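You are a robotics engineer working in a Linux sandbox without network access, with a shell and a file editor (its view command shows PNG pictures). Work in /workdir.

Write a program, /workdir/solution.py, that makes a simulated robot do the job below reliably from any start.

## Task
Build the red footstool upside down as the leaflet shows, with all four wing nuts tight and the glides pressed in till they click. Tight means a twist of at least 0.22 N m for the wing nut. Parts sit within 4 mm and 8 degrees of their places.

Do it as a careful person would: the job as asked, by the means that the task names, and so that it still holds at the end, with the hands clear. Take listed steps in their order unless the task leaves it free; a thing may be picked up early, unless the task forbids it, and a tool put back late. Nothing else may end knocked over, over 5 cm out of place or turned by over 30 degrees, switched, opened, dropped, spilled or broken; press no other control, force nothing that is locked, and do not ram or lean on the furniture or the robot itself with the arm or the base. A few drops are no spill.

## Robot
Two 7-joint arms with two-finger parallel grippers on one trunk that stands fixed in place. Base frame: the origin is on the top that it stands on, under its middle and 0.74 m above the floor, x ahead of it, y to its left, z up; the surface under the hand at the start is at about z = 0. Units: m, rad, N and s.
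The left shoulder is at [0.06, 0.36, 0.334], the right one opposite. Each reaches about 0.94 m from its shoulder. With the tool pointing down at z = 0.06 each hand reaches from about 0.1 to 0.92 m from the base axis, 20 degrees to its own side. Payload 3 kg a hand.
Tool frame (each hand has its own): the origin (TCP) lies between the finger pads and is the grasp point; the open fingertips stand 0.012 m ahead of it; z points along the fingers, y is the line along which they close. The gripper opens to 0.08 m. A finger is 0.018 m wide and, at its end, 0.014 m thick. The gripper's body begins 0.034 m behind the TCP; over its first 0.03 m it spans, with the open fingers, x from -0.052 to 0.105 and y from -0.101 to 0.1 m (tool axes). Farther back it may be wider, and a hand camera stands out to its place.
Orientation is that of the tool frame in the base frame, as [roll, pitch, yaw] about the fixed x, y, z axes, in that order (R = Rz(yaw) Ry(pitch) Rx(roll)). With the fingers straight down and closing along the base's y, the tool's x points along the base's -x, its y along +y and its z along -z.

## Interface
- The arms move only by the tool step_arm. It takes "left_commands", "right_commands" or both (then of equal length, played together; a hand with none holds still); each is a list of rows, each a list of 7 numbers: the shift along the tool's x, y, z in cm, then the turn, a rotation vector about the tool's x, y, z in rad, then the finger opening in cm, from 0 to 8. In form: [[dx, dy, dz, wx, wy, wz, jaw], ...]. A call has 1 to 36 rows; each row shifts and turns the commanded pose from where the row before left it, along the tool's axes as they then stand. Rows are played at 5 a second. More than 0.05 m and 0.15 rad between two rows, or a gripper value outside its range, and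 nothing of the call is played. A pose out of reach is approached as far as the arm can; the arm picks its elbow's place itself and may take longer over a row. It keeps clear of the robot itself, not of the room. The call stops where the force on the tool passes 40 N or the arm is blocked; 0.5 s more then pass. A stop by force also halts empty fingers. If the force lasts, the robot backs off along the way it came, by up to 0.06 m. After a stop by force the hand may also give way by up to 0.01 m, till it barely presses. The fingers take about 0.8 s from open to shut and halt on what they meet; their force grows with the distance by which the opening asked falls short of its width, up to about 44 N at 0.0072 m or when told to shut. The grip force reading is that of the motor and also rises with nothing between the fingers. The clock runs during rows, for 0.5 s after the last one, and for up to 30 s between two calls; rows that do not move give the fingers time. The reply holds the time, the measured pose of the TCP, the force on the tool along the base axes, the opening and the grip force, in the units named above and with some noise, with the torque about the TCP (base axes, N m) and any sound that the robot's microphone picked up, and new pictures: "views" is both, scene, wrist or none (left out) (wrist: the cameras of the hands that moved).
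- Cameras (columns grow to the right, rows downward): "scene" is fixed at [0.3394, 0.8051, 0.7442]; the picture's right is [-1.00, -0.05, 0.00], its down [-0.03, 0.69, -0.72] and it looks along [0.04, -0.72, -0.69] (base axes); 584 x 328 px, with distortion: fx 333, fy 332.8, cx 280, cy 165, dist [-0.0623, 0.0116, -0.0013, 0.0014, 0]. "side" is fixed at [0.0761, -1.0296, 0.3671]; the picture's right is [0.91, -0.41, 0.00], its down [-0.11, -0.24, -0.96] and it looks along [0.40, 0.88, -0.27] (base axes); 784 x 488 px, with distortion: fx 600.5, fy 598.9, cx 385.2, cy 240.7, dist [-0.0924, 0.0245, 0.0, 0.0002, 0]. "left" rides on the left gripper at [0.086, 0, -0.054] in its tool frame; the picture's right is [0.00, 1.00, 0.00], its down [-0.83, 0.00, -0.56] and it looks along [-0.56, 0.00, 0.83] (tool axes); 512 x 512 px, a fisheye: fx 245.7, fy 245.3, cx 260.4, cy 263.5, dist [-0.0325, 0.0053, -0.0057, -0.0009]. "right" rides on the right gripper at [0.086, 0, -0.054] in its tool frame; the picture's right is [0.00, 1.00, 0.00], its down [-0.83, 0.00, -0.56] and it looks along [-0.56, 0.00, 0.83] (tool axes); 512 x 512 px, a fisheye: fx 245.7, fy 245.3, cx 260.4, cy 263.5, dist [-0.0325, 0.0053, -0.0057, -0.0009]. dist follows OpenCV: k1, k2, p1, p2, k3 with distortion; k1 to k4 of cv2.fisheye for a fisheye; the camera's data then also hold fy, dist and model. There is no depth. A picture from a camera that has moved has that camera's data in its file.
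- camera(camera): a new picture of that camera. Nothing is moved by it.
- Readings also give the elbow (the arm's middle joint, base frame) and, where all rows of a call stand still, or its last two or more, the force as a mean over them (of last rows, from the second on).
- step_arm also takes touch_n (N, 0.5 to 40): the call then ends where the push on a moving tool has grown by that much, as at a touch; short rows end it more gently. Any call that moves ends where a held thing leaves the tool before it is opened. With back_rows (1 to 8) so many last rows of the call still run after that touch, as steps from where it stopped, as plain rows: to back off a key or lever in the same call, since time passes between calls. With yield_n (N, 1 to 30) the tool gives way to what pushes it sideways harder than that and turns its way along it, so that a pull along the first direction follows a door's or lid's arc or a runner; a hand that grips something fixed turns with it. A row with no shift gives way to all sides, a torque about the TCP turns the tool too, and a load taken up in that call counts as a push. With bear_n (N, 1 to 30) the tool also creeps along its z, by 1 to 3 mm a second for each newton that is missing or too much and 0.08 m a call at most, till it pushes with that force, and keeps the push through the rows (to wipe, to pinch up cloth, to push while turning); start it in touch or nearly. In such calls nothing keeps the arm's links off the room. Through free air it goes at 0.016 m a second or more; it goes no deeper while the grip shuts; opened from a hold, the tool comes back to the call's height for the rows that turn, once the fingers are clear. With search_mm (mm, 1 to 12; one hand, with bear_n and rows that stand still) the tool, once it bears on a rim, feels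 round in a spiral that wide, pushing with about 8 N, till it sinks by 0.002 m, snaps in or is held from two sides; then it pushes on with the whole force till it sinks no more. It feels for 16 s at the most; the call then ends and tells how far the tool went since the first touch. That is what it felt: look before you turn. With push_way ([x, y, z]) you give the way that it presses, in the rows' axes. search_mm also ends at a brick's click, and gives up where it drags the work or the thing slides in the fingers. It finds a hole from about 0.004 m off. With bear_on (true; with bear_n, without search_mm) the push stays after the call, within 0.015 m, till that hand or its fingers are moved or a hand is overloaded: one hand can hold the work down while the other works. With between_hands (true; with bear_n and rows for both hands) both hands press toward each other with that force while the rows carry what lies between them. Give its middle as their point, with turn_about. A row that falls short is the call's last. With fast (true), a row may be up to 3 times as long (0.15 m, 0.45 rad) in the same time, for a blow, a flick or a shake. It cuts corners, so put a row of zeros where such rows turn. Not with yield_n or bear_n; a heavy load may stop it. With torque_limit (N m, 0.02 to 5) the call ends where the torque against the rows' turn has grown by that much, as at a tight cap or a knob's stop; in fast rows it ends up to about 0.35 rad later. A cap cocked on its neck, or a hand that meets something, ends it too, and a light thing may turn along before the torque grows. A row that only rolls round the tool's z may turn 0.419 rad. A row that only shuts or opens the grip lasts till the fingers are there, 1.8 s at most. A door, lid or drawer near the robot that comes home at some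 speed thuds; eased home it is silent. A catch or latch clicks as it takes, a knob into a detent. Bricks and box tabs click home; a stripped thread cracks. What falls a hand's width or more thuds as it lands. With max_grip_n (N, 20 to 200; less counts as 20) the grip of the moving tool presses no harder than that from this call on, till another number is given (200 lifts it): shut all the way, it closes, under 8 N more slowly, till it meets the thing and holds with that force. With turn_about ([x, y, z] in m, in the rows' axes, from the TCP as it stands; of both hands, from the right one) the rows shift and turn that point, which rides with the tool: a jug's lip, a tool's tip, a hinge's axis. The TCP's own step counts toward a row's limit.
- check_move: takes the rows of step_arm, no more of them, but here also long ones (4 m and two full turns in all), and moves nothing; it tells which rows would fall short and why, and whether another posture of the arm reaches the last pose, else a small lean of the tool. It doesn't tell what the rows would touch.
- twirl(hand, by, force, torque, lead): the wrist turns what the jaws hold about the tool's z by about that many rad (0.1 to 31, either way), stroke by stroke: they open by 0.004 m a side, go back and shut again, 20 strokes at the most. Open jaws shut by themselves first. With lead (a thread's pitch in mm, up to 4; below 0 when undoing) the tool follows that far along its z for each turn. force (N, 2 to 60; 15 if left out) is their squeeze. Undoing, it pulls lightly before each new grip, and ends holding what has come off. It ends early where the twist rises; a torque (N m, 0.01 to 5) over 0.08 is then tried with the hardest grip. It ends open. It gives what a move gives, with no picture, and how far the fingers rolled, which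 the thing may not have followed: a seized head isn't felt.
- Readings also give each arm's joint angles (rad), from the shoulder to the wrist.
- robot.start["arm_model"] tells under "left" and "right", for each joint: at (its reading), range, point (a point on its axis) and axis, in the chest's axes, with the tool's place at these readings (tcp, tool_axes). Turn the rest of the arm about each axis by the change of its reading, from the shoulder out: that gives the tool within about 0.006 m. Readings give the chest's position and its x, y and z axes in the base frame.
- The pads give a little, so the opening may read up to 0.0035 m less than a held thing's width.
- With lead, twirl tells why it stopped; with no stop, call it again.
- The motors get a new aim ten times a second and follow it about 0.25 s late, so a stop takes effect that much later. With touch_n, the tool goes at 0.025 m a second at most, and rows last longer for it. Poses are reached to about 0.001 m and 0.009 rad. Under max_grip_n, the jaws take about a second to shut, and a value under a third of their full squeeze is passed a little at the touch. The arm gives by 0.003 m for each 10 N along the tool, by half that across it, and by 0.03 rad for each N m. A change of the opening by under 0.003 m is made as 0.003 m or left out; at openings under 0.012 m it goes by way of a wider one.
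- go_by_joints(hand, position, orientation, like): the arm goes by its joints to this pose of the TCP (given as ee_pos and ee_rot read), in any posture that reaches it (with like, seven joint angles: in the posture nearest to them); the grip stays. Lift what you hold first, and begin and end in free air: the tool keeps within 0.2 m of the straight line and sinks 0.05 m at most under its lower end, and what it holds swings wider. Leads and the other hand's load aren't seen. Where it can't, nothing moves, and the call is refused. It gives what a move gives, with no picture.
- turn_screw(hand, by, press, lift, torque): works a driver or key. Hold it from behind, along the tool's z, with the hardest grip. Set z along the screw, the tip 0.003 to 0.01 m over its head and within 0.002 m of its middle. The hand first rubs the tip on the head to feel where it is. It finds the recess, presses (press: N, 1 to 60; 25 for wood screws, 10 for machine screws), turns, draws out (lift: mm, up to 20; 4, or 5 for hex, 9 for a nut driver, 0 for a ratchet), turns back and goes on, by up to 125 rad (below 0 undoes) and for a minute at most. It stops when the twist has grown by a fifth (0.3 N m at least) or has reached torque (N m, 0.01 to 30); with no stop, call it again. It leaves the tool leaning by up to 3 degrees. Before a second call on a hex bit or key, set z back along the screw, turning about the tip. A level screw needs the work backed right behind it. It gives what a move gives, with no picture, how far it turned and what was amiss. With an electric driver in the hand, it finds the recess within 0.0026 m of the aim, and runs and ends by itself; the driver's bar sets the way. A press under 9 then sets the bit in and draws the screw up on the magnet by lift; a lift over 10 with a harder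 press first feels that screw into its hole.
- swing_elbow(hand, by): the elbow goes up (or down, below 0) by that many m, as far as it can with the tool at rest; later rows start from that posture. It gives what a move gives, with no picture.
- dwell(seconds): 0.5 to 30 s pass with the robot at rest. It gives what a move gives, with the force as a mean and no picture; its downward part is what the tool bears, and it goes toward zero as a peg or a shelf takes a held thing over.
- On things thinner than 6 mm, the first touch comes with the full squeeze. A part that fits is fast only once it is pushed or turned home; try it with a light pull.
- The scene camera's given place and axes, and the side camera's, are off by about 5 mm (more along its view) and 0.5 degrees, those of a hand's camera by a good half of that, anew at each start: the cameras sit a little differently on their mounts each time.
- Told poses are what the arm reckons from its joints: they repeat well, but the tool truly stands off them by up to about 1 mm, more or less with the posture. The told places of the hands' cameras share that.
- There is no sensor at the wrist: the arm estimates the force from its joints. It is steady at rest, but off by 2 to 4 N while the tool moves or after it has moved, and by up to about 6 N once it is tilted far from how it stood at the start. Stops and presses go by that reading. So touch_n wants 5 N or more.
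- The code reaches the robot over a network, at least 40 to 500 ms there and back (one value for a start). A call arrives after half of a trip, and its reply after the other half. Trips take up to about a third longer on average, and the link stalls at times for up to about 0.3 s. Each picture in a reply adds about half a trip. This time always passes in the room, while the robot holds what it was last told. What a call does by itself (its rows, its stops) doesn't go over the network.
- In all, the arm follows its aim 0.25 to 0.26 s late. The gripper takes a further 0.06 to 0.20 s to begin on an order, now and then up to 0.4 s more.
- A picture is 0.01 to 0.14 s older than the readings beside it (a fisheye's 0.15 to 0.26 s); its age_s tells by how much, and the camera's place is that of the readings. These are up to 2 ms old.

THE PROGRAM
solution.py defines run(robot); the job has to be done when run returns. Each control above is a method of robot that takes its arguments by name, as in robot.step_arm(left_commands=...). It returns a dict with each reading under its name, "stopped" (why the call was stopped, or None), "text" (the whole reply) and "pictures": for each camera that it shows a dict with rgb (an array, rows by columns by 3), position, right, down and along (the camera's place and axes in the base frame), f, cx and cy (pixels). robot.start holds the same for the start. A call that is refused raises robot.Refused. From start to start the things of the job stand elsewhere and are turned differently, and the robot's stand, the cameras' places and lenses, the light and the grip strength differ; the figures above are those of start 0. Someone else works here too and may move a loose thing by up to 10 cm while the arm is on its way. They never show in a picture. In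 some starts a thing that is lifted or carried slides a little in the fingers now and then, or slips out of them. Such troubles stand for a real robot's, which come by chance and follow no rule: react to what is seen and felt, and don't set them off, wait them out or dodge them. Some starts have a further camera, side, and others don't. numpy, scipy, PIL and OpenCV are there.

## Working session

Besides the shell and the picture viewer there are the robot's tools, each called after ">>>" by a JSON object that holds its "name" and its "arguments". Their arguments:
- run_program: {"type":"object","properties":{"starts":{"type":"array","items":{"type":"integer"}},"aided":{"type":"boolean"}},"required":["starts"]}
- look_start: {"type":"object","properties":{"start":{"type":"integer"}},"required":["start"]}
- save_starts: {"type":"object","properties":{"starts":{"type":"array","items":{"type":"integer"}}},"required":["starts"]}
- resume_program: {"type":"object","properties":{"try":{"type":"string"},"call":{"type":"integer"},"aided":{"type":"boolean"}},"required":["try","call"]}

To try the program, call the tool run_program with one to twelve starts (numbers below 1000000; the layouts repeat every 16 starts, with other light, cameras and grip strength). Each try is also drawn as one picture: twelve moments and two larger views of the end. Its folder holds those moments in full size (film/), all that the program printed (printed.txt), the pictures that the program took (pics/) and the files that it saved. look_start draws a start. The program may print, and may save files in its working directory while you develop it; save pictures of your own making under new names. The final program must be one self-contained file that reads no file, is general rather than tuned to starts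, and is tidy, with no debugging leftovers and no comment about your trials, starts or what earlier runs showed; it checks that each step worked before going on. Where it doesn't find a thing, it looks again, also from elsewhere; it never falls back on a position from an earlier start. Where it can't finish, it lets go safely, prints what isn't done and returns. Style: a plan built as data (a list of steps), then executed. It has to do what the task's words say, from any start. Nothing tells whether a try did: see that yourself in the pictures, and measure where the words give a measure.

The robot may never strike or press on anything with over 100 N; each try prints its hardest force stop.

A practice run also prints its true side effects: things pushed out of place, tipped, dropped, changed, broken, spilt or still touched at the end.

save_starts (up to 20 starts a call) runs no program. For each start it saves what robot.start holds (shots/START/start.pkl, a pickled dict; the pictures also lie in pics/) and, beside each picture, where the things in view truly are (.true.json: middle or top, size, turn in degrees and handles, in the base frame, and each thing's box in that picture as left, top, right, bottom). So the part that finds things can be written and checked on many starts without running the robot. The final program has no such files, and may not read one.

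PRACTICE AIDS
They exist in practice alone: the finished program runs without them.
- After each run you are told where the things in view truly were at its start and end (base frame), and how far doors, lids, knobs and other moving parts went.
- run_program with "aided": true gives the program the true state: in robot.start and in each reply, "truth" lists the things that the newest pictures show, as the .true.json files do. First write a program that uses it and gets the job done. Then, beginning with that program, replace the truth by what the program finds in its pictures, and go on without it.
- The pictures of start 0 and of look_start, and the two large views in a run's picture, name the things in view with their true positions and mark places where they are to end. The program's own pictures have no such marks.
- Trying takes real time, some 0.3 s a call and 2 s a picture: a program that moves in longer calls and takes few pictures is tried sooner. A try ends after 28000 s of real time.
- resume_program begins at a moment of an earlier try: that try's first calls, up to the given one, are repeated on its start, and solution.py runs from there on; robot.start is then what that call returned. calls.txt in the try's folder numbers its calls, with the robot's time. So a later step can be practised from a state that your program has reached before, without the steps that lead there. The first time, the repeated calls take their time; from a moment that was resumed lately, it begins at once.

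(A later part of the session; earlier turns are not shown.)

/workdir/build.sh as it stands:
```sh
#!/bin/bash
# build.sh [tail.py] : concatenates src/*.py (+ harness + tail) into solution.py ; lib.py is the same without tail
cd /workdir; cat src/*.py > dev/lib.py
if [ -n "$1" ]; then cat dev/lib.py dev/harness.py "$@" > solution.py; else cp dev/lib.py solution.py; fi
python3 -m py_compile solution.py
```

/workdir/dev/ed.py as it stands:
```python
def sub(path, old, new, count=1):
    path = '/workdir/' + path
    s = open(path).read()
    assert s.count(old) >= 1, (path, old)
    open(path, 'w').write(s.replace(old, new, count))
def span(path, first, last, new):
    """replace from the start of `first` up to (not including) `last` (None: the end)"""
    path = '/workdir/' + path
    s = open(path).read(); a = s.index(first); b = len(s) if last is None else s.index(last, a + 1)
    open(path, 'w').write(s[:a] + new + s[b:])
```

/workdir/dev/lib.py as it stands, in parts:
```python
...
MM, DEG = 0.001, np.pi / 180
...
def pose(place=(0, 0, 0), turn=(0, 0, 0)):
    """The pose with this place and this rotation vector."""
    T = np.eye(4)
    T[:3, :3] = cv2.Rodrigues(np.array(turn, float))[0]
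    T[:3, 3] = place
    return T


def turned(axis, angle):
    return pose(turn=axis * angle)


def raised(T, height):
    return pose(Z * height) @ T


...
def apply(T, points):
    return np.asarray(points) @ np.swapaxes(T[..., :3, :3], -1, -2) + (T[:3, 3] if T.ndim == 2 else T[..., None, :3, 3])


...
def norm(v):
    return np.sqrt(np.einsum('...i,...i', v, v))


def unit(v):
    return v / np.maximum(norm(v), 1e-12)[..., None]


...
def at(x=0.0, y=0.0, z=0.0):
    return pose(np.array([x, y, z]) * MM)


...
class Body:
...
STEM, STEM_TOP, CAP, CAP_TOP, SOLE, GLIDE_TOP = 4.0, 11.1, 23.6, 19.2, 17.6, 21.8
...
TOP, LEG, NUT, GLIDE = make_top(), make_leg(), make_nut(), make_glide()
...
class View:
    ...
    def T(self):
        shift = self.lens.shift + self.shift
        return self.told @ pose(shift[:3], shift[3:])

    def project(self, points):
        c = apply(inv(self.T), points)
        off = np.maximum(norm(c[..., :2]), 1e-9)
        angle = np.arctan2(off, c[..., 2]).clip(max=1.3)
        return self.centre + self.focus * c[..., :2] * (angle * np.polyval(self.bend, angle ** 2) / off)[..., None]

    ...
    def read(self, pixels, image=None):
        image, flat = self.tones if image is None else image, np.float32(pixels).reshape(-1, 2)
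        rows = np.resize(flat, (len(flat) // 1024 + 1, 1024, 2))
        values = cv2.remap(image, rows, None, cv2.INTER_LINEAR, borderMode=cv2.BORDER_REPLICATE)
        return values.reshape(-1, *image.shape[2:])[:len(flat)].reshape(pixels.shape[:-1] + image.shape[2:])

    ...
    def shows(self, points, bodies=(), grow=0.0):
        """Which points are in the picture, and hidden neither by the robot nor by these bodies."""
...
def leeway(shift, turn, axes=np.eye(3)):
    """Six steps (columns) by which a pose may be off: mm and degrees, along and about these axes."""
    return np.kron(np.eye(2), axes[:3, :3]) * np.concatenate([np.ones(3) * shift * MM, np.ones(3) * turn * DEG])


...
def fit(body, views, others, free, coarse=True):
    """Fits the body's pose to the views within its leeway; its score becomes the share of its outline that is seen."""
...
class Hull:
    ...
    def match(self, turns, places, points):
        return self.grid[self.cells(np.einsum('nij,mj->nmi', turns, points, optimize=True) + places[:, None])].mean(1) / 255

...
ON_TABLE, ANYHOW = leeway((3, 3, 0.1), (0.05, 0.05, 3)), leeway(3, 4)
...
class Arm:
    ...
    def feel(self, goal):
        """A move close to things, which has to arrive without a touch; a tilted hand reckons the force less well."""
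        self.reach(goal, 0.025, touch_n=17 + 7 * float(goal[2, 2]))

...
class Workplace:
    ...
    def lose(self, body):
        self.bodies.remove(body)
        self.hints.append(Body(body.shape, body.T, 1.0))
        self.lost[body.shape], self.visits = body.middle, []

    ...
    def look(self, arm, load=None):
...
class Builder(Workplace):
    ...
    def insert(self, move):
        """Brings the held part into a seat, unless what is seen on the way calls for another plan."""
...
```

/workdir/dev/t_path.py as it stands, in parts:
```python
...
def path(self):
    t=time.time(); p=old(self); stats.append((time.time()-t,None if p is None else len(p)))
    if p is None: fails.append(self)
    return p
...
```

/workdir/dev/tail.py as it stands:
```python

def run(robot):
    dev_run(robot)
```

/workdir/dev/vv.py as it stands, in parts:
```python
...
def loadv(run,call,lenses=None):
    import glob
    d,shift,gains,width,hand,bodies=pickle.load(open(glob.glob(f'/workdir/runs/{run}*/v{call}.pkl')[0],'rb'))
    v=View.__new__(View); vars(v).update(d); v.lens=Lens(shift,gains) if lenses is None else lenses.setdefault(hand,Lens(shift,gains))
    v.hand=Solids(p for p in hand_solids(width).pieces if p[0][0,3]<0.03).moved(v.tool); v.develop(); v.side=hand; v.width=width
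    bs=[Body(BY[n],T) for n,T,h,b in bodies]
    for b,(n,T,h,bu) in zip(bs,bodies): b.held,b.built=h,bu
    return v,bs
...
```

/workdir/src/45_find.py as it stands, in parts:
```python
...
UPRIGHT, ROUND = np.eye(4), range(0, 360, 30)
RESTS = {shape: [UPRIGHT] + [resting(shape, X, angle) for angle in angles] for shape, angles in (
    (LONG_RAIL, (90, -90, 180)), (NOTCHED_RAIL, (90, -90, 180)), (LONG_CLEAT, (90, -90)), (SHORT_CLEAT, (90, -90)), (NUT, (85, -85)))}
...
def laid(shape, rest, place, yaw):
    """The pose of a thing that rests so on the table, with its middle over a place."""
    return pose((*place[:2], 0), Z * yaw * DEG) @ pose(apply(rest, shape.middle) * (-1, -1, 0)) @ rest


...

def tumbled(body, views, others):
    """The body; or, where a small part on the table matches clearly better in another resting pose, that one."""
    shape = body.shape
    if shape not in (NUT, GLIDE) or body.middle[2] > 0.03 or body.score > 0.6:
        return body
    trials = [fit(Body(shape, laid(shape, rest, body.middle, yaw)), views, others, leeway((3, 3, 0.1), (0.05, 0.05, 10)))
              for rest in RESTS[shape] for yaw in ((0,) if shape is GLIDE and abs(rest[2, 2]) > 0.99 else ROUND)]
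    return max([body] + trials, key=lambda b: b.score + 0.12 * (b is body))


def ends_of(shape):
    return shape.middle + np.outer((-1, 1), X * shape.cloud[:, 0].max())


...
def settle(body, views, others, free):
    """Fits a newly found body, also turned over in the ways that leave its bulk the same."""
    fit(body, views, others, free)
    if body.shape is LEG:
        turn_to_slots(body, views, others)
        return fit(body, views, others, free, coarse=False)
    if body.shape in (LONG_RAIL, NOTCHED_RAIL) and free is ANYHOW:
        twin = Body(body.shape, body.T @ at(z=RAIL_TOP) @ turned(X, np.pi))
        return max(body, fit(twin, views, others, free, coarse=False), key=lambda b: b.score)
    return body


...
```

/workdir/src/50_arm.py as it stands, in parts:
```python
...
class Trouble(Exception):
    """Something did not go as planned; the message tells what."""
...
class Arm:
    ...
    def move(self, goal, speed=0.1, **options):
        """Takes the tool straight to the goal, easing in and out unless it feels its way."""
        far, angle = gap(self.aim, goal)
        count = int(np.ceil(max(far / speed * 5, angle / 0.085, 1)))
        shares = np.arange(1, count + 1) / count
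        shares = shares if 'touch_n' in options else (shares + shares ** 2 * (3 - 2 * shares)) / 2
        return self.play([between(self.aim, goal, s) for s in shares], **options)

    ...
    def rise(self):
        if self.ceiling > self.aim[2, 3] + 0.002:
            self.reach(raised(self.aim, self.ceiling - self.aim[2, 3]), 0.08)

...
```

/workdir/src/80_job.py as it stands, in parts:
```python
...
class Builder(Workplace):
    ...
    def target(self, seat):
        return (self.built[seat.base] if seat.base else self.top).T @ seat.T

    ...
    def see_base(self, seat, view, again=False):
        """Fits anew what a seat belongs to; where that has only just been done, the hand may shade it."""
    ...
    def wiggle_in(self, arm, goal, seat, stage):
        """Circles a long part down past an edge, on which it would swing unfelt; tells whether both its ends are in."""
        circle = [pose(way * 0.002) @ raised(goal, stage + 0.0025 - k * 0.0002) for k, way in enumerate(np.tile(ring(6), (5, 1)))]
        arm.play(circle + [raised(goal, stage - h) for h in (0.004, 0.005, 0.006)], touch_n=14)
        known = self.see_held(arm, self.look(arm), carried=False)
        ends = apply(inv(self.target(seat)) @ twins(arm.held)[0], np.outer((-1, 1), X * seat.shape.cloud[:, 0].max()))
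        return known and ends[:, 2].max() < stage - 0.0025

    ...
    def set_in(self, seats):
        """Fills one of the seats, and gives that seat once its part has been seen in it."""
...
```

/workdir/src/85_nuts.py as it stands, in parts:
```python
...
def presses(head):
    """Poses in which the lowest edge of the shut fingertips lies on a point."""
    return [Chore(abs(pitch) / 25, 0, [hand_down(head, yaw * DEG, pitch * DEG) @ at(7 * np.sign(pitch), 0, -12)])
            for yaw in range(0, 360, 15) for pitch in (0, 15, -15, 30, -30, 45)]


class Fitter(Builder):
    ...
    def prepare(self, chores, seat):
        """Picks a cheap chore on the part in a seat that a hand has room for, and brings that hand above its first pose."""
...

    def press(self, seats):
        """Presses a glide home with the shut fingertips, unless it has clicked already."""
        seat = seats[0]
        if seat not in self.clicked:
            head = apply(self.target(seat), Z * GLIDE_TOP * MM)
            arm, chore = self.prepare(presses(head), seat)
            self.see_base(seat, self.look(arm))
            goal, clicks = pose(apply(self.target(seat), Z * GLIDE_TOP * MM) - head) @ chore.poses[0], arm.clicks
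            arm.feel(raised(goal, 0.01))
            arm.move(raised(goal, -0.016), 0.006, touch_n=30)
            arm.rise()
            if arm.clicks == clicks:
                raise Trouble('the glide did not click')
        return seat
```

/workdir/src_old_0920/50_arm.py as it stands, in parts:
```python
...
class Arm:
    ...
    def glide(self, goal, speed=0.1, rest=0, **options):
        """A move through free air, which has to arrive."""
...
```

```bash
cd /workdir/dev; cat > /tmp/t.py <<'E'
import sys,glob,re; sys.path.insert(0,'/workdir/dev')
from vv import *
def stem_stripes(glide, views, others):
    stripes = []
    for view in views:
        way = unit(view.T[:3, 3] - glide.T[:3, 3])
        aside = np.cross(glide.T[:3, 2], way)
        points = apply(glide.T, np.outer((2.5, 4, 5.5), Z) * MM) + np.outer((0, -1, 1), unit(aside) * 0.0045)[:, None] + way * 0.005
        if norm(aside) > 0.5 and view.shows(points.reshape(-1, 3), others + [glide]).all():
            middle, left, right = view.read(view.project(points))
            stripes.append(np.median(((middle - left) * (middle - right)).sum(1).clip(0) ** 0.5 / (middle[:, 0] + 0.25)))
    return stripes
rows=[]
for run in sorted(glob.glob('/workdir/runs/03[6-9]_*')):
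    name=run.split('/')[-1]; call=0; L=open(run+'/log.txt').read().split('\n')
    for l in L:
        m=re.match(r'#(\d+)',l); call=int(m[1]) if m else call
        m=re.match(r'  (refit|held) glide score ([\d.]+) at \[(.*?)\] yaw (\S+) tilt (\S+)',l)
        if m and glob.glob(f'{run}/v{call}.pkl'):
            v,bs=loadv(name,call); p=np.array(m[3].split(),float)/1000
            gs=[b for b in bs if b.shape is GLIDE]
            if not gs: continue
            g=min(gs,key=lambda b:norm(b.T[:3,3]-p))
            if norm(g.T[:3,3]-p)>0.008 and not g.held: continue
            others=[b for b in bs if b is not g]
            if g.held: g.T[:3,3]=p
            else: g=fit(g,[v],others,ON_TABLE)
            tw=Body(GLIDE,g.T@at(z=STEM_TOP+CAP_TOP+1)@turned(X,np.pi))
            a,b=stem_stripes(g,[v],others),stem_stripes(tw,[v],others)
            rows.append((name,call,m[1],float(m[5]),a[0] if a else -1,b[0] if b else -1))
import pickle; pickle.dump(rows,open('/tmp/rows.pkl','wb'))
print(len(rows))
for kind in ('refit','held'):
  for lying in (0,1):
    R=[r for r in rows if r[2]==kind and (r[3]>20)==lying]
    a=np.array([r[4] for r in R]); b=np.array([r[5] for r in R])
    print(kind,lying,len(R),'own vis',(a>=0).sum(),np.percentile(a[a>=0],[5,25,50,90]).round(2) if (a>=0).any() else '', 'twin vis',(b>=0).sum(),np.percentile(b[b>=0],[50,90,97,100]).round(2) if (b>=0).any() else '')
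for r in rows:
    if r[5]>0.1 or r[3]>70: print(r[:4],round(r[4],2),round(r[5],2))
E
OMP_NUM_THREADS=1 timeout 550 python3 /tmp/t.py
```

```text
507
refit 0 204 own vis 0  twin vis 167 [0.01 0.03 0.09 0.14]
refit 1 58 own vis 46 [0.01 0.07 0.39 0.57] twin vis 10 [0.02 0.43 0.57 0.63]
held 0 221 own vis 56 [0.03 0.13 0.29 0.66] twin vis 206 [0.02 0.13 0.28 0.45]
held 1 24 own vis 22 [0.09 0.23 0.33 0.61] twin vis 6 [0.01 0.02 0.02 0.02]
('036_start49', 838, 'held', 0.5) -1 0.45
('036_start51', 35, 'refit', 180.0) 0.54 -1
('036_start51', 37, 'refit', 180.0) 0.4 -1
('036_start51', 41, 'held', 179.8) 0.64 -1
('036_start51', 44, 'held', 179.5) 0.09 -1
('036_start51', 49, 'refit', 180.0) 0.01 -1
('036_start51', 76, 'refit', 180.0) -1 -1
('036_start51', 899, 'refit', 180.0) 0.05 -1
('036_start51', 901, 'refit', 180.0) 0.12 -1
('036_start51', 906, 'held', 179.7) 0.14 0.02
('036_start51', 909, 'held', 89.3) 0.34 0.02
('036_start51', 916, 'refit', 90.0) 0.56 0.02
('036_start51', 921, 'refit', 90.0) 0.52 0.02
('036_start51', 923, 'refit', 90.0) 0.57 -1
('036_start51', 927, 'held', 90.2) 0.55 -1
('036_start51', 972, 'held', 0.4) -1 0.43
('036_start51', 975, 'held', 0.2) -1 0.13
('036_start51', 993, 'held', 0.6) -1 0.14
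('036_start54', 86, 'refit', 180.0) -1 -1
('036_start54', 146, 'refit', 151.2) 0.06 -1
('036_start54', 173, 'refit', 180.0) 0.31 -1
('036_start54', 173, 'refit', 151.4) 0.02 -1
('036_start54', 507, 'refit', 180.0) -1 -1
('036_start54', 630, 'refit', 180.0) 0.66 -1
('036_start54', 632, 'refit', 180.0) 0.48 -1
('036_start54', 636, 'held', 179.1) 0.25 -1
('036_start54', 640, 'held', 178.9) 0.34 -1
('036_start54', 645, 'refit', 180.0) 0.47 -1
('036_start54', 651, 'refit', 180.0) -1 -1
('036_start54', 657, 'refit', 180.0) -1 -1
('036_start54', 663, 'refit', 180.0) -1 -1
('036_start54', 669, 'refit', 180.0) -1 -1
('036_start54', 675, 'refit', 180.0) 0.62 -1
('036_start54', 681, 'refit', 180.0) 0.45 -1
('036_start54', 689, 'refit', 180.0) 0.71 -1
('036_start54', 698, 'refit', 180.0) 0.34 -1
('036_start56', 113, 'held', 0.3) -1 0.11
('036_start56', 483, 'refit', 180.0) 0.02 -1
('037_start67', 35, 'refit', 180.0) 0.37 -1
('037_start67', 37, 'refit', 180.0) 0.26 -1
('037_start67', 41, 'held', 179.8) 0.48 -1
('037_start67', 44, 'held', 179.3) 0.28 -1
('037_start67', 49, 'refit', 180.0) 0.07 -1
('037_start70', 954, 'refit', 180.0) -1 -1
('037_start70', 956, 'refit', 180.0) -1 -1
('037_start70', 960, 'held', 179.9) -1 -1
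('037_start70', 964, 'held', 90.3) -1 -1
('037_start70', 969, 'refit', 90.0) -1 -1
('037_start70', 973, 'refit', 90.0) 0.49 0.0
('037_start70', 975, 'refit', 90.0) 0.47 0.01
('037_start70', 979, 'held', 90.0) 0.46 -1
('037_start72', 1003, 'held', 0.4) -1 0.17
('037_start72', 1048, 'held', 0.2) -1 0.16
('037_start74', 912, 'held', 0.4) -1 0.1
('037_start74', 935, 'held', 0.3) -1 0.12
('037_start95', 499, 'refit', 90.0) 0.05 0.4
('037_start95', 566, 'held', 2.1) 0.62 0.13
('037_start95', 927, 'refit', 90.0) 0.0 -1
('037_start95', 942, 'held', 1.1) -1 0.3
('037_start95', 1022, 'refit', 90.0) 0.59 -1
('037_start95', 1024, 'refit', 90.0) 0.56 -1
('037_start95', 1028, 'held', 90.6) 0.29 -1
('038_start107', 894, 'held', 0.3) -1 0.17
('038_start107', 956, 'held', 0.3) 0.45 0.24
('038_start109', 757, 'held', 0.1) -1 0.13
('038_start109', 801, 'held', 0.3) -1 0.21
('038_start109', 823, 'held', 0.5) 0.19 0.22
('038_start109', 826, 'held', 0.7) 0.13 0.33
('038_start109', 830, 'held', 0.5) 0.12 0.4
('038_start99', 36, 'refit', 180.0) 0.41 -1
('038_start99', 38, 'refit', 180.0) 0.34 -1
('038_start99', 42, 'held', 179.0) 0.66 -1
('038_start99', 45, 'held', 178.7) 0.26 -1
('038_start99', 50, 'refit', 180.0) 0.08 -1
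('038_start99', 1021, 'refit', 180.0) 0.02 -1
('038_start99', 1023, 'refit', 180.0) 0.16 -1
('038_start99', 1027, 'held', 179.8) 0.1 0.0
('038_start99', 1030, 'held', 89.5) 0.35 0.0
('038_start99', 1035, 'refit', 90.0) 0.55 0.01
('038_start99', 1039, 'refit', 90.0) 0.51 0.02
('038_start99', 1041, 'refit', 90.0) 0.53 -1
('038_start99', 1045, 'held', 90.0) 0.37 -1
('038_start99', 1071, 'held', 0.1) -1 0.29
('039_start104', 864, 'held', 0.4) -1 0.19
('039_start104', 868, 'held', 0.0) -1 0.35
('039_start104', 871, 'held', 0.4) -1 0.16
('039_start111', 964, 'refit', 90.0) 0.0 0.63
('039_start111', 966, 'refit', 90.0) 0.07 -1
('039_start111', 970, 'held', 90.4) 0.04 -1
('039_start111', 1015, 'held', 0.9) -1 0.12
('039_start115', 36, 'refit', 180.0) 0.39 -1
('039_start115', 38, 'refit', 180.0) 0.39 -1
('039_start115', 42, 'held', 179.8) 0.62 -1
('039_start115', 45, 'held', 179.5) 0.15 -1
('039_start115', 50, 'refit', 180.0) 0.04 -1
('039_start115', 851, 'refit', 180.0) 0.08 -1
('039_start115', 853, 'refit', 180.0) 0.1 -1
('039_start115', 857, 'held', 179.8) 0.23 0.0
('039_start115', 860, 'held', 89.8) 0.38 0.01
('039_start115', 865, 'refit', 90.0) 0.55 0.01
('039_start115', 869, 'refit', 90.0) 0.56 0.09
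('039_start115', 871, 'refit', 90.0) 0.56 -1
('039_start115', 875, 'held', 89.8) 0.32 -1
('039_start115', 921, 'held', 0.9) -1 0.21
('039_start115', 929, 'held', 0.4) -1 0.14
('039_start122', 808, 'refit', 0.0) -1 0.13
('039_start122', 814, 'held', 0.3) 0.72 0.12
('039_start122', 874, 'held', 0.8) 0.6 0.24
('039_start122', 879, 'refit', 0.0) -1 0.14
```

```bash
cd /workdir/dev; cat > /tmp/e.py <<'E'
from ed import *
span('src/45_find.py','def tumbled(','def ends_of(','''def stem_stripe(glide, views, others):
    """How clearly a stripe shows where the glide has its stem, in those views that leave it free."""
    stripes = []
    for view in views:
        way = unit(view.T[:3, 3] - glide.T[:3, 3])
        aside = np.cross(glide.T[:3, 2], way)
        points = apply(glide.T, np.outer((2.5, 4, 5.5), Z * MM)) + np.outer((0, -1, 1), unit(aside) * 0.0045)[:, None] + way * 0.005
        if norm(aside) > 0.5 and view.shows(points.reshape(-1, 3), others + [glide]).all():
            middle, left, right = view.read(view.project(points))
            stripes.append(np.median(((middle - left) * (middle - right)).sum(1).clip(0) ** 0.5 / (middle[:, 0] + 0.25)))
    return np.mean(stripes or 0)


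def by_stem(glide, views, others):
    """The glide; or, where the views show its stem on the other side of its cap, one turned end for end."""
    twin = Body(GLIDE, glide.T @ at(z=STEM_TOP + CAP_TOP + 1) @ turned(X, np.pi), glide.score)
    return twin if stem_stripe(twin, views, others) > max(stem_stripe(glide, views, others) + 0.1, 0.2) else glide


def tumbled(body, views, others):
    """The body; or, where a small part on the table matches clearly better in another resting pose, that one."""
    shape = body.shape
    if shape not in (NUT, GLIDE) or body.middle[2] > 0.03:
        return body
    trials = [fit(Body(shape, laid(shape, rest, body.middle, yaw)), views, others, leeway((3, 3, 0.1), (0.05, 0.05, 10)))
              for rest in RESTS[shape] * (body.score < 0.6) for yaw in ((0,) if shape is GLIDE and abs(rest[2, 2]) > 0.99 else ROUND)]
    best = max([body] + trials, key=lambda b: b.score + 0.12 * (b is body))
    return by_stem(best, views, others) if shape is GLIDE else best


''')
sub('src/45_find.py','''        return max(body, fit(twin, views, others, free, coarse=False), key=lambda b: b.score)
    return body
''','''        return max(body, fit(twin, views, others, free, coarse=False), key=lambda b: b.score)
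    return by_stem(body, views, others) if body.shape is GLIDE else body
''')
sub('src/80_job.py','''np.outer((-1, 1), X * seat.shape.cloud[:, 0].max()))''','''ends_of(seat.shape) * X)''')
span('src/85_nuts.py','    def press(self, seats):','\n\n# @@END@@','') if 0 else None
E
PYTHONPATH=. python3 /tmp/e.py; cd ..; python3 - <<'E'
p='src/85_nuts.py'; s=open(p).read(); i=s.index('    def press(self, seats):')
s=s[:i]+'''    def press(self, seats):
        """Presses a glide with the shut fingertips till it clicks, or else proves to be home at the right height."""
        seat = seats[0] if seats[0] in self.built else self.set_in(seats[:1])
        if seat not in self.clicked:
            head = apply(self.target(seat), Z * GLIDE_TOP * MM)
            arm, chore = self.prepare(presses(head), seat)
            self.see_base(seat, self.look(arm))
            goal, clicks = pose(apply(self.target(seat), Z * GLIDE_TOP * MM) - head) @ chore.poses[0], arm.clicks
            for force in (30, 36):
                arm.move(raised(goal, 0.018), 0.03, touch_n=10)
                arm.move(raised(goal, -0.016), 0.006, touch_n=force)
                off = abs(arm.T[2, 3] - goal[2, 3])
                if arm.clicks > clicks or off > 0.003:
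                    break
            arm.rise()
            if arm.clicks == clicks and off > 0.003:
                self.lose(self.built.pop(seat))
                raise Trouble('the glide is not in its bore')
        return seat
'''
open(p,'w').write(s)
E
cat src/50_arm.py; grep -n "def ends_of" -A2 src/45_find.py
```

```text
# ---------------------------------------------------------------- moving an arm

SPARE, LET_GO = 0.016, 0.008  # how much wider than a part the fingers are when they take it and when they leave it


class Trouble(Exception):
    """Something did not go as planned; the message tells what."""


class NoRoom(Trouble):
    """What was asked for is not possible as things stand; nothing has been moved."""


class Arm:
    """One arm: its readings, what it holds, and its basic moves."""

    def __init__(self, robot, hand):
        self.robot, self.hand, self.chain, self.lens = robot, hand, Chain(robot.start, hand), Lens()
        self.opening, self.held, self.in_hand = 0.08, None, np.eye(4)
        self.barred = []     # postures that it could not get to
        self.trail = []      # postures that it has gone through
        self.clicks = 0      # how many it has heard
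        self.note(robot.start)
        self.aim = self.T    # the commanded pose
        self.ceiling = 0.0   # the height from which the tool last came straight down

    def note(self, reply):
        self.q, self.T = np.array(reply[self.hand + '_joint angles']), pose(reply[self.hand + '_ee_pos'])
        self.T[:3, :3] = Rotation.from_euler('xyz', reply[self.hand + '_ee_rot']).as_matrix()
        self.width, self.force = reply[self.hand + '_gripper_width'], np.array(reply[self.hand + '_contact_force'])
        self.clicks += bool(re.search('heard.*(snap|click)', reply.get('text', '')))
        if self.held:
            self.held.T = self.T @ self.in_hand
        return reply

    @property
    def gripper(self):
        return hand_solids(max(self.width, self.opening))

    @property
    def load(self):
        return self.held and self.held.shape.solids.moved(self.in_hand)

    @property
    def solids(self):
        return self.gripper + self.load if self.held else self.gripper

    @property
    def empty(self):
        return self.width < 0.0015

    def check_hold(self):
        if self.held and self.empty:
            raise Trouble(f'the {self.held.shape.name} slipped out of the fingers')

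    def play(self, poses, **options):
        """Takes the tool through these poses, a row or more for each; the last reply tells what stopped it."""
        poses = [between(A, B, share) for A, B in zip([self.aim] + poses, poses)
                 for share in np.linspace(0, 1, int(max(np.divide(gap(A, B), (0.045, 0.14)))) + 2)[1:]]
        for k in range(0, len(poses), 36):
            line = [self.aim] + poses[k:k + 36]
            rows = [[*(step[:3, 3] * 100).tolist(), *rotvec(step).tolist(), self.opening * 100]
                    for step in inv(np.array(line[:-1])) @ line[1:]]
            wanted = {'views': options.get('views', 'none') if k + 36 >= len(poses) else 'none'}
            reply = self.note(self.robot.step_arm(**{self.hand + '_commands': rows, **options, **wanted}))
            self.aim = line[-1]
            if reply['stopped']:
                self.aim = min((between(A, B, s) for A, B in zip(line, line[1:]) for s in np.linspace(0, 1, 11)),
                               key=lambda T: np.dot(gap(T, self.T), (1, 0.05)))
                break
        if np.greater(gap(self.aim, self.T), (0.003, 0.03)).any():
            self.aim = self.T
        self.check_hold()
        return reply

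    def move(self, goal, speed=0.1, **options):
        """Takes the tool straight to the goal, easing in and out unless it feels its way."""
        far, angle = gap(self.aim, goal)
        count = int(np.ceil(max(far / speed * 5, angle / 0.085, 1)))
        shares = np.arange(1, count + 1) / count
        shares = shares if 'touch_n' in options else (shares + shares ** 2 * (3 - 2 * shares)) / 2
        return self.play([between(self.aim, goal, s) for s in shares], **options)

    def reach(self, goal, speed=0.1, **options):
        """A move through free air, which has to arrive."""
        reply = self.move(goal, speed, **options)
        if not reply['stopped'] and np.greater(gap(self.T, goal), (0.0012, 0.01)).any():
            self.aim = self.T
            reply = self.move(goal, speed, **options)
        if reply['stopped'] or np.greater(gap(self.T, goal), (0.004, 0.03)).any():
            raise Trouble(f"the {self.hand} hand {'met something' if reply['stopped'] else 'fell short'}")

    def feel(self, goal):
        """A move close to things, which has to arrive without a touch; a tilted hand reckons the force less well."""
        self.reach(goal, 0.025, touch_n=17 + 7 * float(goal[2, 2]))

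    def rise(self):
        if self.ceiling > self.aim[2, 3] + 0.002:
            self.reach(raised(self.aim, self.ceiling - self.aim[2, 3]), 0.08)

    def fingers(self, opening, force=200):
        if opening != self.opening:
            self.opening = min(float(opening), 0.08)
            self.play([self.aim], max_grip_n=force)

    def let_go(self):
        self.held = None
        self.fingers(self.width + LET_GO + 0.001)

    def swing(self, q, room):
        """Goes by the joints to a posture, or by rows where the robot won't; tells whether the arm is in that posture."""
        way = np.linspace(self.q, q, int(np.abs(q - self.q).max() / 0.05) + 2)
        *poses, T = self.chain.frames(way[1:])[:, 7]
        self.trail.append(self.q)
        try:
            reply = self.note(self.robot.go_by_joints(hand=self.hand, position=T[:3, 3].tolist(), orientation=euler(T).tolist(),
                                                      like=q.tolist()))
        except self.robot.Refused:
            followed, miss = self.chain.follow(self.q, poses + [T])
            if miss > 0.001 or self.chain.slack(followed).min() < 0.03 or room.around_arm(followed, self.gripper, self.load).min() < -0.002:
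                self.barred.append(way[len(way) // 2])
                return False
            reply = self.play(poses + [T])
        arrived = not reply['stopped'] and gap(self.T, T)[0] < 0.01
        self.aim, self.ceiling = T if arrived else self.T, self.T[2, 3]
        self.check_hold()
        if not arrived:
            self.barred.append(q)
            raise Trouble(f'the {self.hand} arm was stopped on its way')
        return self.chain.apart(self.q, q) < 0.03
218:def ends_of(shape):
219-    return shape.middle + np.outer((-1, 1), X * shape.cloud[:, 0].max())
220-
```

```bash
cd /workdir/dev; cat > /tmp/e.py <<'E'
from ed import *
sub('src/85_nuts.py','''                arm.move(raised(goal, 0.018), 0.03, touch_n=10)
''','''                arm.feel(raised(goal, 0.015))
''')
E
PYTHONPATH=. python3 /tmp/e.py; cd ..; ./build.sh dev/tail.py; cat dev/all_detect.sh; cat dev/harness.py | head -120
```

```text
cd /workdir; ./build.sh; export OMP_NUM_THREADS=1 OPENBLAS_NUM_THREADS=1; (python3 dev/t_detect.py 0 1 2 3 5 6 7 8 > /tmp/o1 2>&1 &  python3 dev/t_detect.py 9 10 11 12 13 14 15 17 4 > /tmp/o2 2>&1; wait); cat /tmp/o1 /tmp/o2 | sed 's/array//g'


# ======== dev harness
import pickle, time, io, traceback
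np.set_printoptions(precision=2, suppress=True, linewidth=200)
LOGF = open('log.txt', 'w', buffering=1)
def SAY(*a): print(*a, file=LOGF)
def NOTE(what, body, before, axes=None):
    s = strayed(body, before); R = (before if axes is None else axes)[:3, :3]
    SAY(f'  {what} {body.shape.name} score {body.score:.2f} at', body.T[:3, 3] / MM, f'yaw {yaw_of(body.T) / DEG:.1f} tilt {np.arccos(body.T[2, 2].clip(-1, 1)) / DEG:.1f} moved', s[:3] @ R / MM, s[3:] @ R / DEG)
LIMIT, MAX_TROUBLES, TROUBLES = 4000, 12, [0]
class Abort(Exception): pass
class Spy:
    def __init__(s, robot, calls=0): s.r, s.start, s.Refused, s.calls, s.last = robot, robot.start, robot.Refused, calls, robot.start
    @staticmethod
    def peak(): import resource; return resource.getrusage(resource.RUSAGE_SELF).ru_maxrss // 1024
    def __getattr__(s, name):
        def call(**k):
            s.calls += 1
            if s.last.get('time', 0) > LIMIT or TROUBLES[0] > MAX_TROUBLES: raise Abort('dev cap')
            hand = k.get('hand') or ('left' if 'left_commands' in k else 'right')
            opts = {a: (len(b) if a.endswith('commands') else b) for a, b in k.items() if a not in ('position', 'orientation', 'like', 'hand') and b != 'none' and b != 200}
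            try: r = getattr(s.r, name)(**k)
            except s.r.Refused as e:
                SAY(f'#{s.calls} {name} REFUSED', e, np.array(s.last[hand + '_joint angles']), np.array(k.get('like', 0))); raise
            if hand + '_ee_pos' in r:
                s.last = r
                if 'like' in k and np.abs(np.array(r[hand + '_joint angles']) - k['like'])[[1, 3, 5]].max() > 0.08: SAY('  OTHER POSTURE', np.array(r[hand + '_joint angles']), np.array(k['like']))
                extra = [l for l in r['text'].split('\n') if l and not l.startswith(('time', 'left_', 'right_', 'chest', 'left joints allow', 'right joints allow', 'stopped', 'stops so far'))]
                SAY(f'#{s.calls} t{r["time"]:.1f} {hand[0]} {name[:7]}', ' '.join(f'{a[:5]}={b}' for a, b in opts.items()), 'p', np.array(r[hand + '_ee_pos']) / MM, 'F', np.array(r[hand + '_contact_force']).round(1), 'M', np.array(r[hand + '_ft_torque']),
                    f'w{r[hand + "_gripper_width"] / MM:.1f} g{r[hand + "_grip_force"]}', (r['stopped'] or '').split('; the commanded')[0].replace('the force on the tool changed by as much as was asked', 'TOUCH'), ' | '.join(extra)[:400])
            return r
        return call
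SHAPES = {k: v for k, v in globals().items() if isinstance(v, Shape)}
SHAPES.update({f'{k}{i}': s for k, v in list(globals().items()) if k.endswith('_SEATS') for i, s in enumerate(v)})
def save(shop, name, extra=None):
    ids = {id(v): k for k, v in SHAPES.items()}; spy = shop.arms[0].robot
    class P(pickle.Pickler):
        def persistent_id(s, o):
            if o is spy: return 'robot'
            if isinstance(o, type) and o.__module__ == Body.__module__: return 'class ' + o.__name__
            return ids.get(id(o))
    with open(f'{name}.pkl', 'wb') as f: P(f).dump((spy.calls, shop, extra))
    SAY(f'== saved {name} at call {spy.calls}, cpu {time.process_time():.0f} t{spy.last.get("time", 0):.0f} mem {Spy.peak()}')
def restore(robot, path):
    spy = Spy(robot)
    class U(pickle.Unpickler):
        def persistent_load(s, k): return spy if k == 'robot' else globals()[k[6:]] if k.startswith('class ') else SHAPES[k]
    spy.calls, shop, extra = U(open(path, 'rb')).load()
    for arm in shop.arms:
        if arm.hand + '_ee_pos' in robot.start: arm.note(robot.start)
        vars(arm).setdefault('trail', []); arm.chain.centres = BALL_CENTRE * np.where(BALL_LINK[:, None] % 2, (1, 1, arm.chain.sign[0]), (1, arm.chain.sign[0], 1))
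    return shop, extra
_look = Workplace.look
def look_and_keep(self, arm, *a, **k):
    view = _look(self, arm, *a, **k); view.call = arm.robot.calls
    tones, view.tones = view.tones, None
    keep = copy.copy(view); keep.lens = copy.deepcopy(view.lens); view.tones = tones
    pickle.dump(({k: v for k, v in vars(keep).items() if k not in ('lens', 'hand')}, keep.lens.shift, keep.lens.gains, arm.width, arm.hand, [(b.shape.name, b.T, b is arm.held, b in self.built.values()) for b in self.bodies]), open(f'v{view.call}.pkl', 'wb'))
    return view
Workplace.look = look_and_keep
def wrap_method(cls, name, fn):
    old = getattr(cls, name)
    setattr(cls, name, lambda self, *a, **k: fn(old, self, *a, **k))
def _refit(old, self, body, views, *lee):
    seen = old(self, body, views, *lee)
    NOTE('held' if body is self.active.held else 'refit', seen, body.T, self.active.T if body is self.active.held else None); return seen
wrap_method(Workplace, 'refit', _refit)
def describe(m):
    g, s = m.grasp.T, m.goal.site
    return f"{m.arm.hand[0]}{m.cost:.1f} x{g[0,3]*1000:.0f} z{g[2,3]*1000:.0f} p{np.degrees(np.arctan2(g[2,0],-g[2,2])):.0f} w{m.grasp.width*1000:.0f}" + (f' d{s.drop*1000:.0f}' if s.drop else '') + (' from ' + str((m.start.site.T[:3, 3] / MM).round()) if m.start else ' held') + ('' if s.seat else f' SPOT tilt{np.degrees(np.arccos(s.T[2,2].clip(-1,1))):.0f}') + ' to ' + str((s.T[:3, 3] / MM).round())
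def _choose(old, self, seats):
    t = time.process_time(); m = old(self, seats); SAY(f'-- choose {seats[0].shape.name}: {m and describe(m)} ({time.process_time() - t:.1f}s)'); return m
wrap_method(Builder, 'choose', _choose)
def _prepare(old, self, chores, seat):
    t = time.process_time(); arm, c = old(self, chores, seat); T = inv(self.top.T) @ c.poses[0]
    SAY(f'-- prepare {arm.hand[0]}{c.cost:.1f} y{np.degrees(np.arctan2(-T[1,1],T[0,1])):.0f} p{np.degrees(np.arcsin(T[2,0])):.0f} n{len(c.poses)} z{c.poses[0][2,3] * 1000:.0f} ({time.process_time() - t:.1f}s)'); return arm, c
wrap_method(Fitter, 'prepare', _prepare)
def _best(old, self, goals, spots):
    t = time.process_time(); m = old(self, goals, spots)
    if not goals[0].seat: SAY(f'-- {"rake" if goals[0].slide is not None else "aside"} {self.shape.name}: {m and describe(m)} ({time.process_time() - t:.1f}s)', *((m.goal.site.slide / MM, 'result', m.goal.site.result[:3, 3] / MM) if m and m.goal.site.slide is not None else ()))
    return m
wrap_method(Planner, 'best', _best)
def _loosen(old, self, part): SAY('-- loosen', part.shape.name, part.middle / MM); return old(self, part)
wrap_method(Builder, 'loosen', _loosen)
def _see_nut(old, self, seat, views):
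    before = self.built[seat].T
    try: return old(self, seat, views)
    finally: NOTE('nut', self.built[seat], before)
wrap_method(Fitter, 'see_nut', _see_nut)
def _search(old, self, *a, **k):
    known = list(self.bodies); old(self, *a, **k)
    for b in self.bodies:
        if b not in known: NOTE('found', b, b.T)
    SAY('  hints', [(h.shape.name, (h.middle / MM).round().tolist(), round(h.score, 2)) for h in self.hints][:6])
wrap_method(Workplace, 'search', _search)
def _review(old, self, place, *a): SAY('-- review', place / MM); return old(self, place, *a)
wrap_method(Workplace, 'review', _review)
_trouble = Trouble.__init__
def _told(self, *a): _trouble(self, *a); TROUBLES[0] += not isinstance(self, NoRoom); SAY('!! TROUBLE', *a, '<', ' '.join(f.name for f in traceback.extract_stack()[-6:-1]))
Trouble.__init__ = _told
def _turn_to_slots(leg, views, others, bias=0.0, old=turn_to_slots):
    before = leg.T; sure = old(leg, views, others, bias); SAY(f'  slots sure {sure:.2f} turned {gap(before, leg.T)[1] / DEG:.0f} bias {bias} at', leg.middle / MM); return sure
turn_to_slots = _turn_to_slots
def dev_run(robot, resume=None, stop=None):
    """resume: checkpoint path; stop: index of the last plan step"""
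    try:
        shop, (first, left) = restore(robot, resume) if resume else (Fitter(Spy(robot)), (0, None))
        for k, step in list(enumerate(PLAN + [LAST_STEP]))[first:None if stop is None else stop + 1]:
            def action(shop, left, k=k, step=step):
                done = getattr(Fitter, step.action.__name__ if step.action.__name__ != '<lambda>' else step.action.name)(shop, left)
                rest = [i for i, t in enumerate(step.targets) if any(t is l for l in left) and t is not done]
                save(shop, f's{k}_{len(step.targets) - len(rest)}', (k, rest) if rest else (k + 1, None)); return done
            targets = [step.targets[i] for i in left] if k == first and left else step.targets
            if not carry_out(shop, Step(step.words, action, targets)) and step.needed:
                print('FAILED', step.words); save(shop, 'failed', (k, None)); carry_out(shop, LAST_STEP); return
        print('DONE', Spy.peak())
    except Abort: print('ABORTED in', step.words); save(shop, 'failed', (k, None))
    except Exception:
        SAY(traceback.format_exc()); print('CRASH', traceback.format_exc()[-600:])
```

```bash
cd /workdir; grep -nE "^(!!|-- (loosen|rake|aside|review|choose)|== saved)|UNSURE" runs/039_start104/log.txt | cut -c1-150 | head -90
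```

```text
113:== saved s0_1 at call 47, cpu 47 t134 mem 366
114:-- loosen wing nut [190.62 348.68  10.89]
115:-- aside wing nut: None (1.5s)
116:!! TROUBLE the wing nut cannot be set aside < make_room <lambda> _loosen loosen put_aside
117:-- aside wing nut: l5.2 x0 z16 p50 w14 from [224. 404.  -0.] SPOT tilt0 to [240. 490.   0.] (2.2s)
141:-- loosen wing nut [190.62 348.68  10.89]
142:-- aside wing nut: None (2.9s)
143:!! TROUBLE the wing nut cannot be set aside < make_room <lambda> _loosen loosen put_aside
144:-- rake long rail: None (17.1s)
145:-- rake long cleat: l14.1 x-26 z16 p30 w24 d4 from [ 293. -271.    0.] SPOT tilt90 to [165. 322. 118.] (9.8s) [42.31 61.93  0.  ] result [230.11 4
146:-- rake short cleat: l15.1 x0 z16 p-10 w24 d4 from [ 141. -161.   -0.] SPOT tilt90 to [165. 322.  83.] (13.4s) [28.21 41.28  0.  ] result [216.   
158:-- loosen wing nut [190.62 348.68  10.89]
159:-- aside wing nut: None (2.4s)
160:!! TROUBLE the wing nut cannot be set aside < make_room <lambda> _loosen loosen put_aside
161:-- rake long rail: None (16.6s)
162:-- rake long cleat: l13.9 x-95 z14 p-10 w24 d4 from [ 304. -338.    0.] SPOT tilt90 to [163. 351. 118.] (9.7s) [54.35 -4.13  0.  ] result [235.49 
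163:-- rake short cleat: l15.0 x0 z16 p-10 w24 d4 from [ 141. -161.   -0.] SPOT tilt90 to [165. 322.  83.] (10.7s) [28.21 41.28  0.  ] result [216.   
173:!! TROUBLE the long cleat slipped out of the fingers < rise reach move play check_hold
174:-- review [ 290.1 -245.4   79.9]
186:-- loosen wing nut [190.62 348.68  10.89]
187:-- aside wing nut: None (2.0s)
188:!! TROUBLE the wing nut cannot be set aside < make_room <lambda> _loosen loosen put_aside
189:-- rake long rail: None (14.0s)
190:-- rake long cleat: r15.0 x0 z16 p40 w24 d4 from [ 303. -335.    0.] SPOT tilt90 to [173. 317. 118.] (15.2s) [34.78 99.07  0.  ] result [223.74 44
191:-- rake short cleat: l15.0 x0 z16 p-10 w24 d4 from [ 142. -161.   -0.] SPOT tilt90 to [165. 322.  83.] (13.8s) [28.21 41.28  0.  ] result [216.   
216:-- aside short cleat: l1.1 x-0 z17 p-10 w24 held SPOT tilt0 to [ 200. -210.    0.] (0.2s)
221:!! TROUBLE the short cleat slipped out of the fingers < travel follow_path <genexpr> swing check_hold
222:-- review [ 200.3 -209.8   82.3]
232:== saved s1_1 at call 117, cpu 215 t378 mem 617
233:-- choose leg: l0.4 x0 z152 p-0 w24 from [545. 364.  -0.] to [259. -69.  55.] (0.4s)
266:== saved s2_1 at call 138, cpu 219 t431 mem 637
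267:-- choose leg: l0.4 x0 z152 p-0 w24 from [546. 438.  -0.] to [409. -75.  55.] (0.3s)
289:-- choose leg: l0.2 x4 z156 p0 w24 held to [410. -75.  55.] (0.2s)
306:== saved s2_2 at call 161, cpu 223 t475 mem 637
307:-- choose leg: l0.8 x0 z152 p-0 w24 from [395. 502.  -0.] to [418. 145.  55.] (0.2s)
340:== saved s2_3 at call 182, cpu 227 t516 mem 637
341:-- choose leg: r1.0 x0 z152 p-0 w24 from [388. 319.   6.] to [269. 151.  55.] (0.2s)
376:== saved s2_4 at call 205, cpu 229 t566 mem 637
410:== saved s3_1 at call 230, cpu 232 t617 mem 637
411:-- choose long rail: r1.9 x15 z30 p-0 w16 d25 from [ 410. -259.    0.] to [264.  41.  68.] (2.3s)
454:== saved s4_1 at call 259, cpu 237 t688 mem 640
455:-- choose long rail: r1.9 x-22 z41 p-0 w16 from [550.   2.  -0.] to [413.  35.  68.] (1.4s)
473:!! TROUBLE the long rail slipped out of the fingers < travel follow_path <genexpr> swing check_hold
474:-- review [548.3 -18.5 111.7]
485:-- choose long rail: r1.6 x-22 z41 p-0 w16 from [549. -19.  -0.] to [414.  35.  68.] (1.0s)
527:== saved s4_2 at call 307, cpu 251 t802 mem 642
528:-- choose notched rail: r2.6 x-45 z47 p20 w16 d32 from [ 482. -273.    0.] to [344. 148.  68.] (5.1s)
569:== saved s5_1 at call 337, cpu 261 t883 mem 642
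570:-- choose notched rail: r2.7 x45 z47 p20 w16 d32 from [ 419. -484.    0.] to [334. -72.  69.] (2.5s)
608:== saved s5_2 at call 364, cpu 266 t947 mem 642
609:-- choose long cleat: l1.5 x20 z13 p-0 w24 from [ 304. -335.    0.] to [338.  38. 104.] (0.3s)
651:== saved s6_1 at call 392, cpu 269 t1014 mem 642
652:-- choose short cleat: l0.9 x0 z13 p-0 w24 from [ 199. -211.    0.] to [339.  38. 116.] (0.3s)
696:== saved s7_1 at call 423, cpu 274 t1081 mem 642
697:-- choose wing nut: l1.2 x0 z14 p10 w14 from [325. 529.  -0.] to [379.  37. 134.] (0.9s)
730:== saved s8_1 at call 446, cpu 280 t1130 mem 642
731:-- choose wing nut: r2.5 x0 z13 p-0 w14 from [220. 229.   0.] to [299.  40. 134.] (1.3s)
765:== saved s8_2 at call 470, cpu 285 t1182 mem 642
766:-- choose wing nut: r2.9 x0 z16 p-15 w35 from [216. 386.  -0.] to [341.  96. 122.] (6.2s)
799:== saved s8_3 at call 493, cpu 296 t1237 mem 642
800:-- choose wing nut: l2.9 x0 z16 p30 w14 from [240. 491.   0.] to [337. -21. 122.] (4.7s)
836:== saved s8_4 at call 519, cpu 304 t1297 mem 642
986:== saved s9_1 at call 623, cpu 327 t1534 mem 642
1168:== saved s9_2 at call 748, cpu 359 t1806 mem 642
1247:== saved s9_3 at call 803, cpu 369 t1940 mem 642
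1315:== saved s9_4 at call 853, cpu 379 t2065 mem 642
1316:-- choose glide: r0.4 x0 z24 p-0 w24 d4 from [152. 169.  -0.] to [383. -70. 222.] (0.5s)
1352:== saved s10_1 at call 876, cpu 383 t2110 mem 642
1353:-- choose glide: l0.9 x0 z24 p-0 w24 d4 from [543. 291.  -0.] to [237. -43. 222.] (1.2s)
1388:== saved s10_2 at call 899, cpu 388 t2158 mem 642
1389:-- choose glide: r3.0 x0 z27 p-30 w24 d4 from [104. 235.   0.] to [278. 172. 222.] (1.6s)
1428:== saved s10_3 at call 925, cpu 395 t2213 mem 642
1429:-- choose glide: None (1.4s)
1430:-- loosen glide [122.43   2.89  10.9 ]
1431:-- aside glide: None (0.9s)
1432:!! TROUBLE the glide cannot be set aside < set_in <lambda> _loosen loosen put_aside
1433:!! TROUBLE the glide cannot be raked out < set_in <lambda> _loosen loosen rake
1434:!! TROUBLE the glide is out of reach < action set_in <lambda> _loosen loosen
1435:-- review [280.2 174.8 283.4]
1446:-- choose glide: None (1.1s)
1447:-- loosen glide [122.43   2.89  10.9 ]
1448:-- aside glide: None (1.0s)
1449:!! TROUBLE the glide cannot be set aside < set_in <lambda> _loosen loosen put_aside
1450:!! TROUBLE the glide cannot be raked out < set_in <lambda> _loosen loosen rake
1451:!! TROUBLE the glide is out of reach < action set_in <lambda> _loosen loosen
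1452:-- review [399.8 106.1 319.6]
1462:-- choose glide: None (1.2s)
1463:-- loosen glide [122.43   2.89  10.9 ]
1464:-- aside glide: None (0.9s)
1465:!! TROUBLE the glide cannot be set aside < set_in <lambda> _loosen loosen put_aside
```

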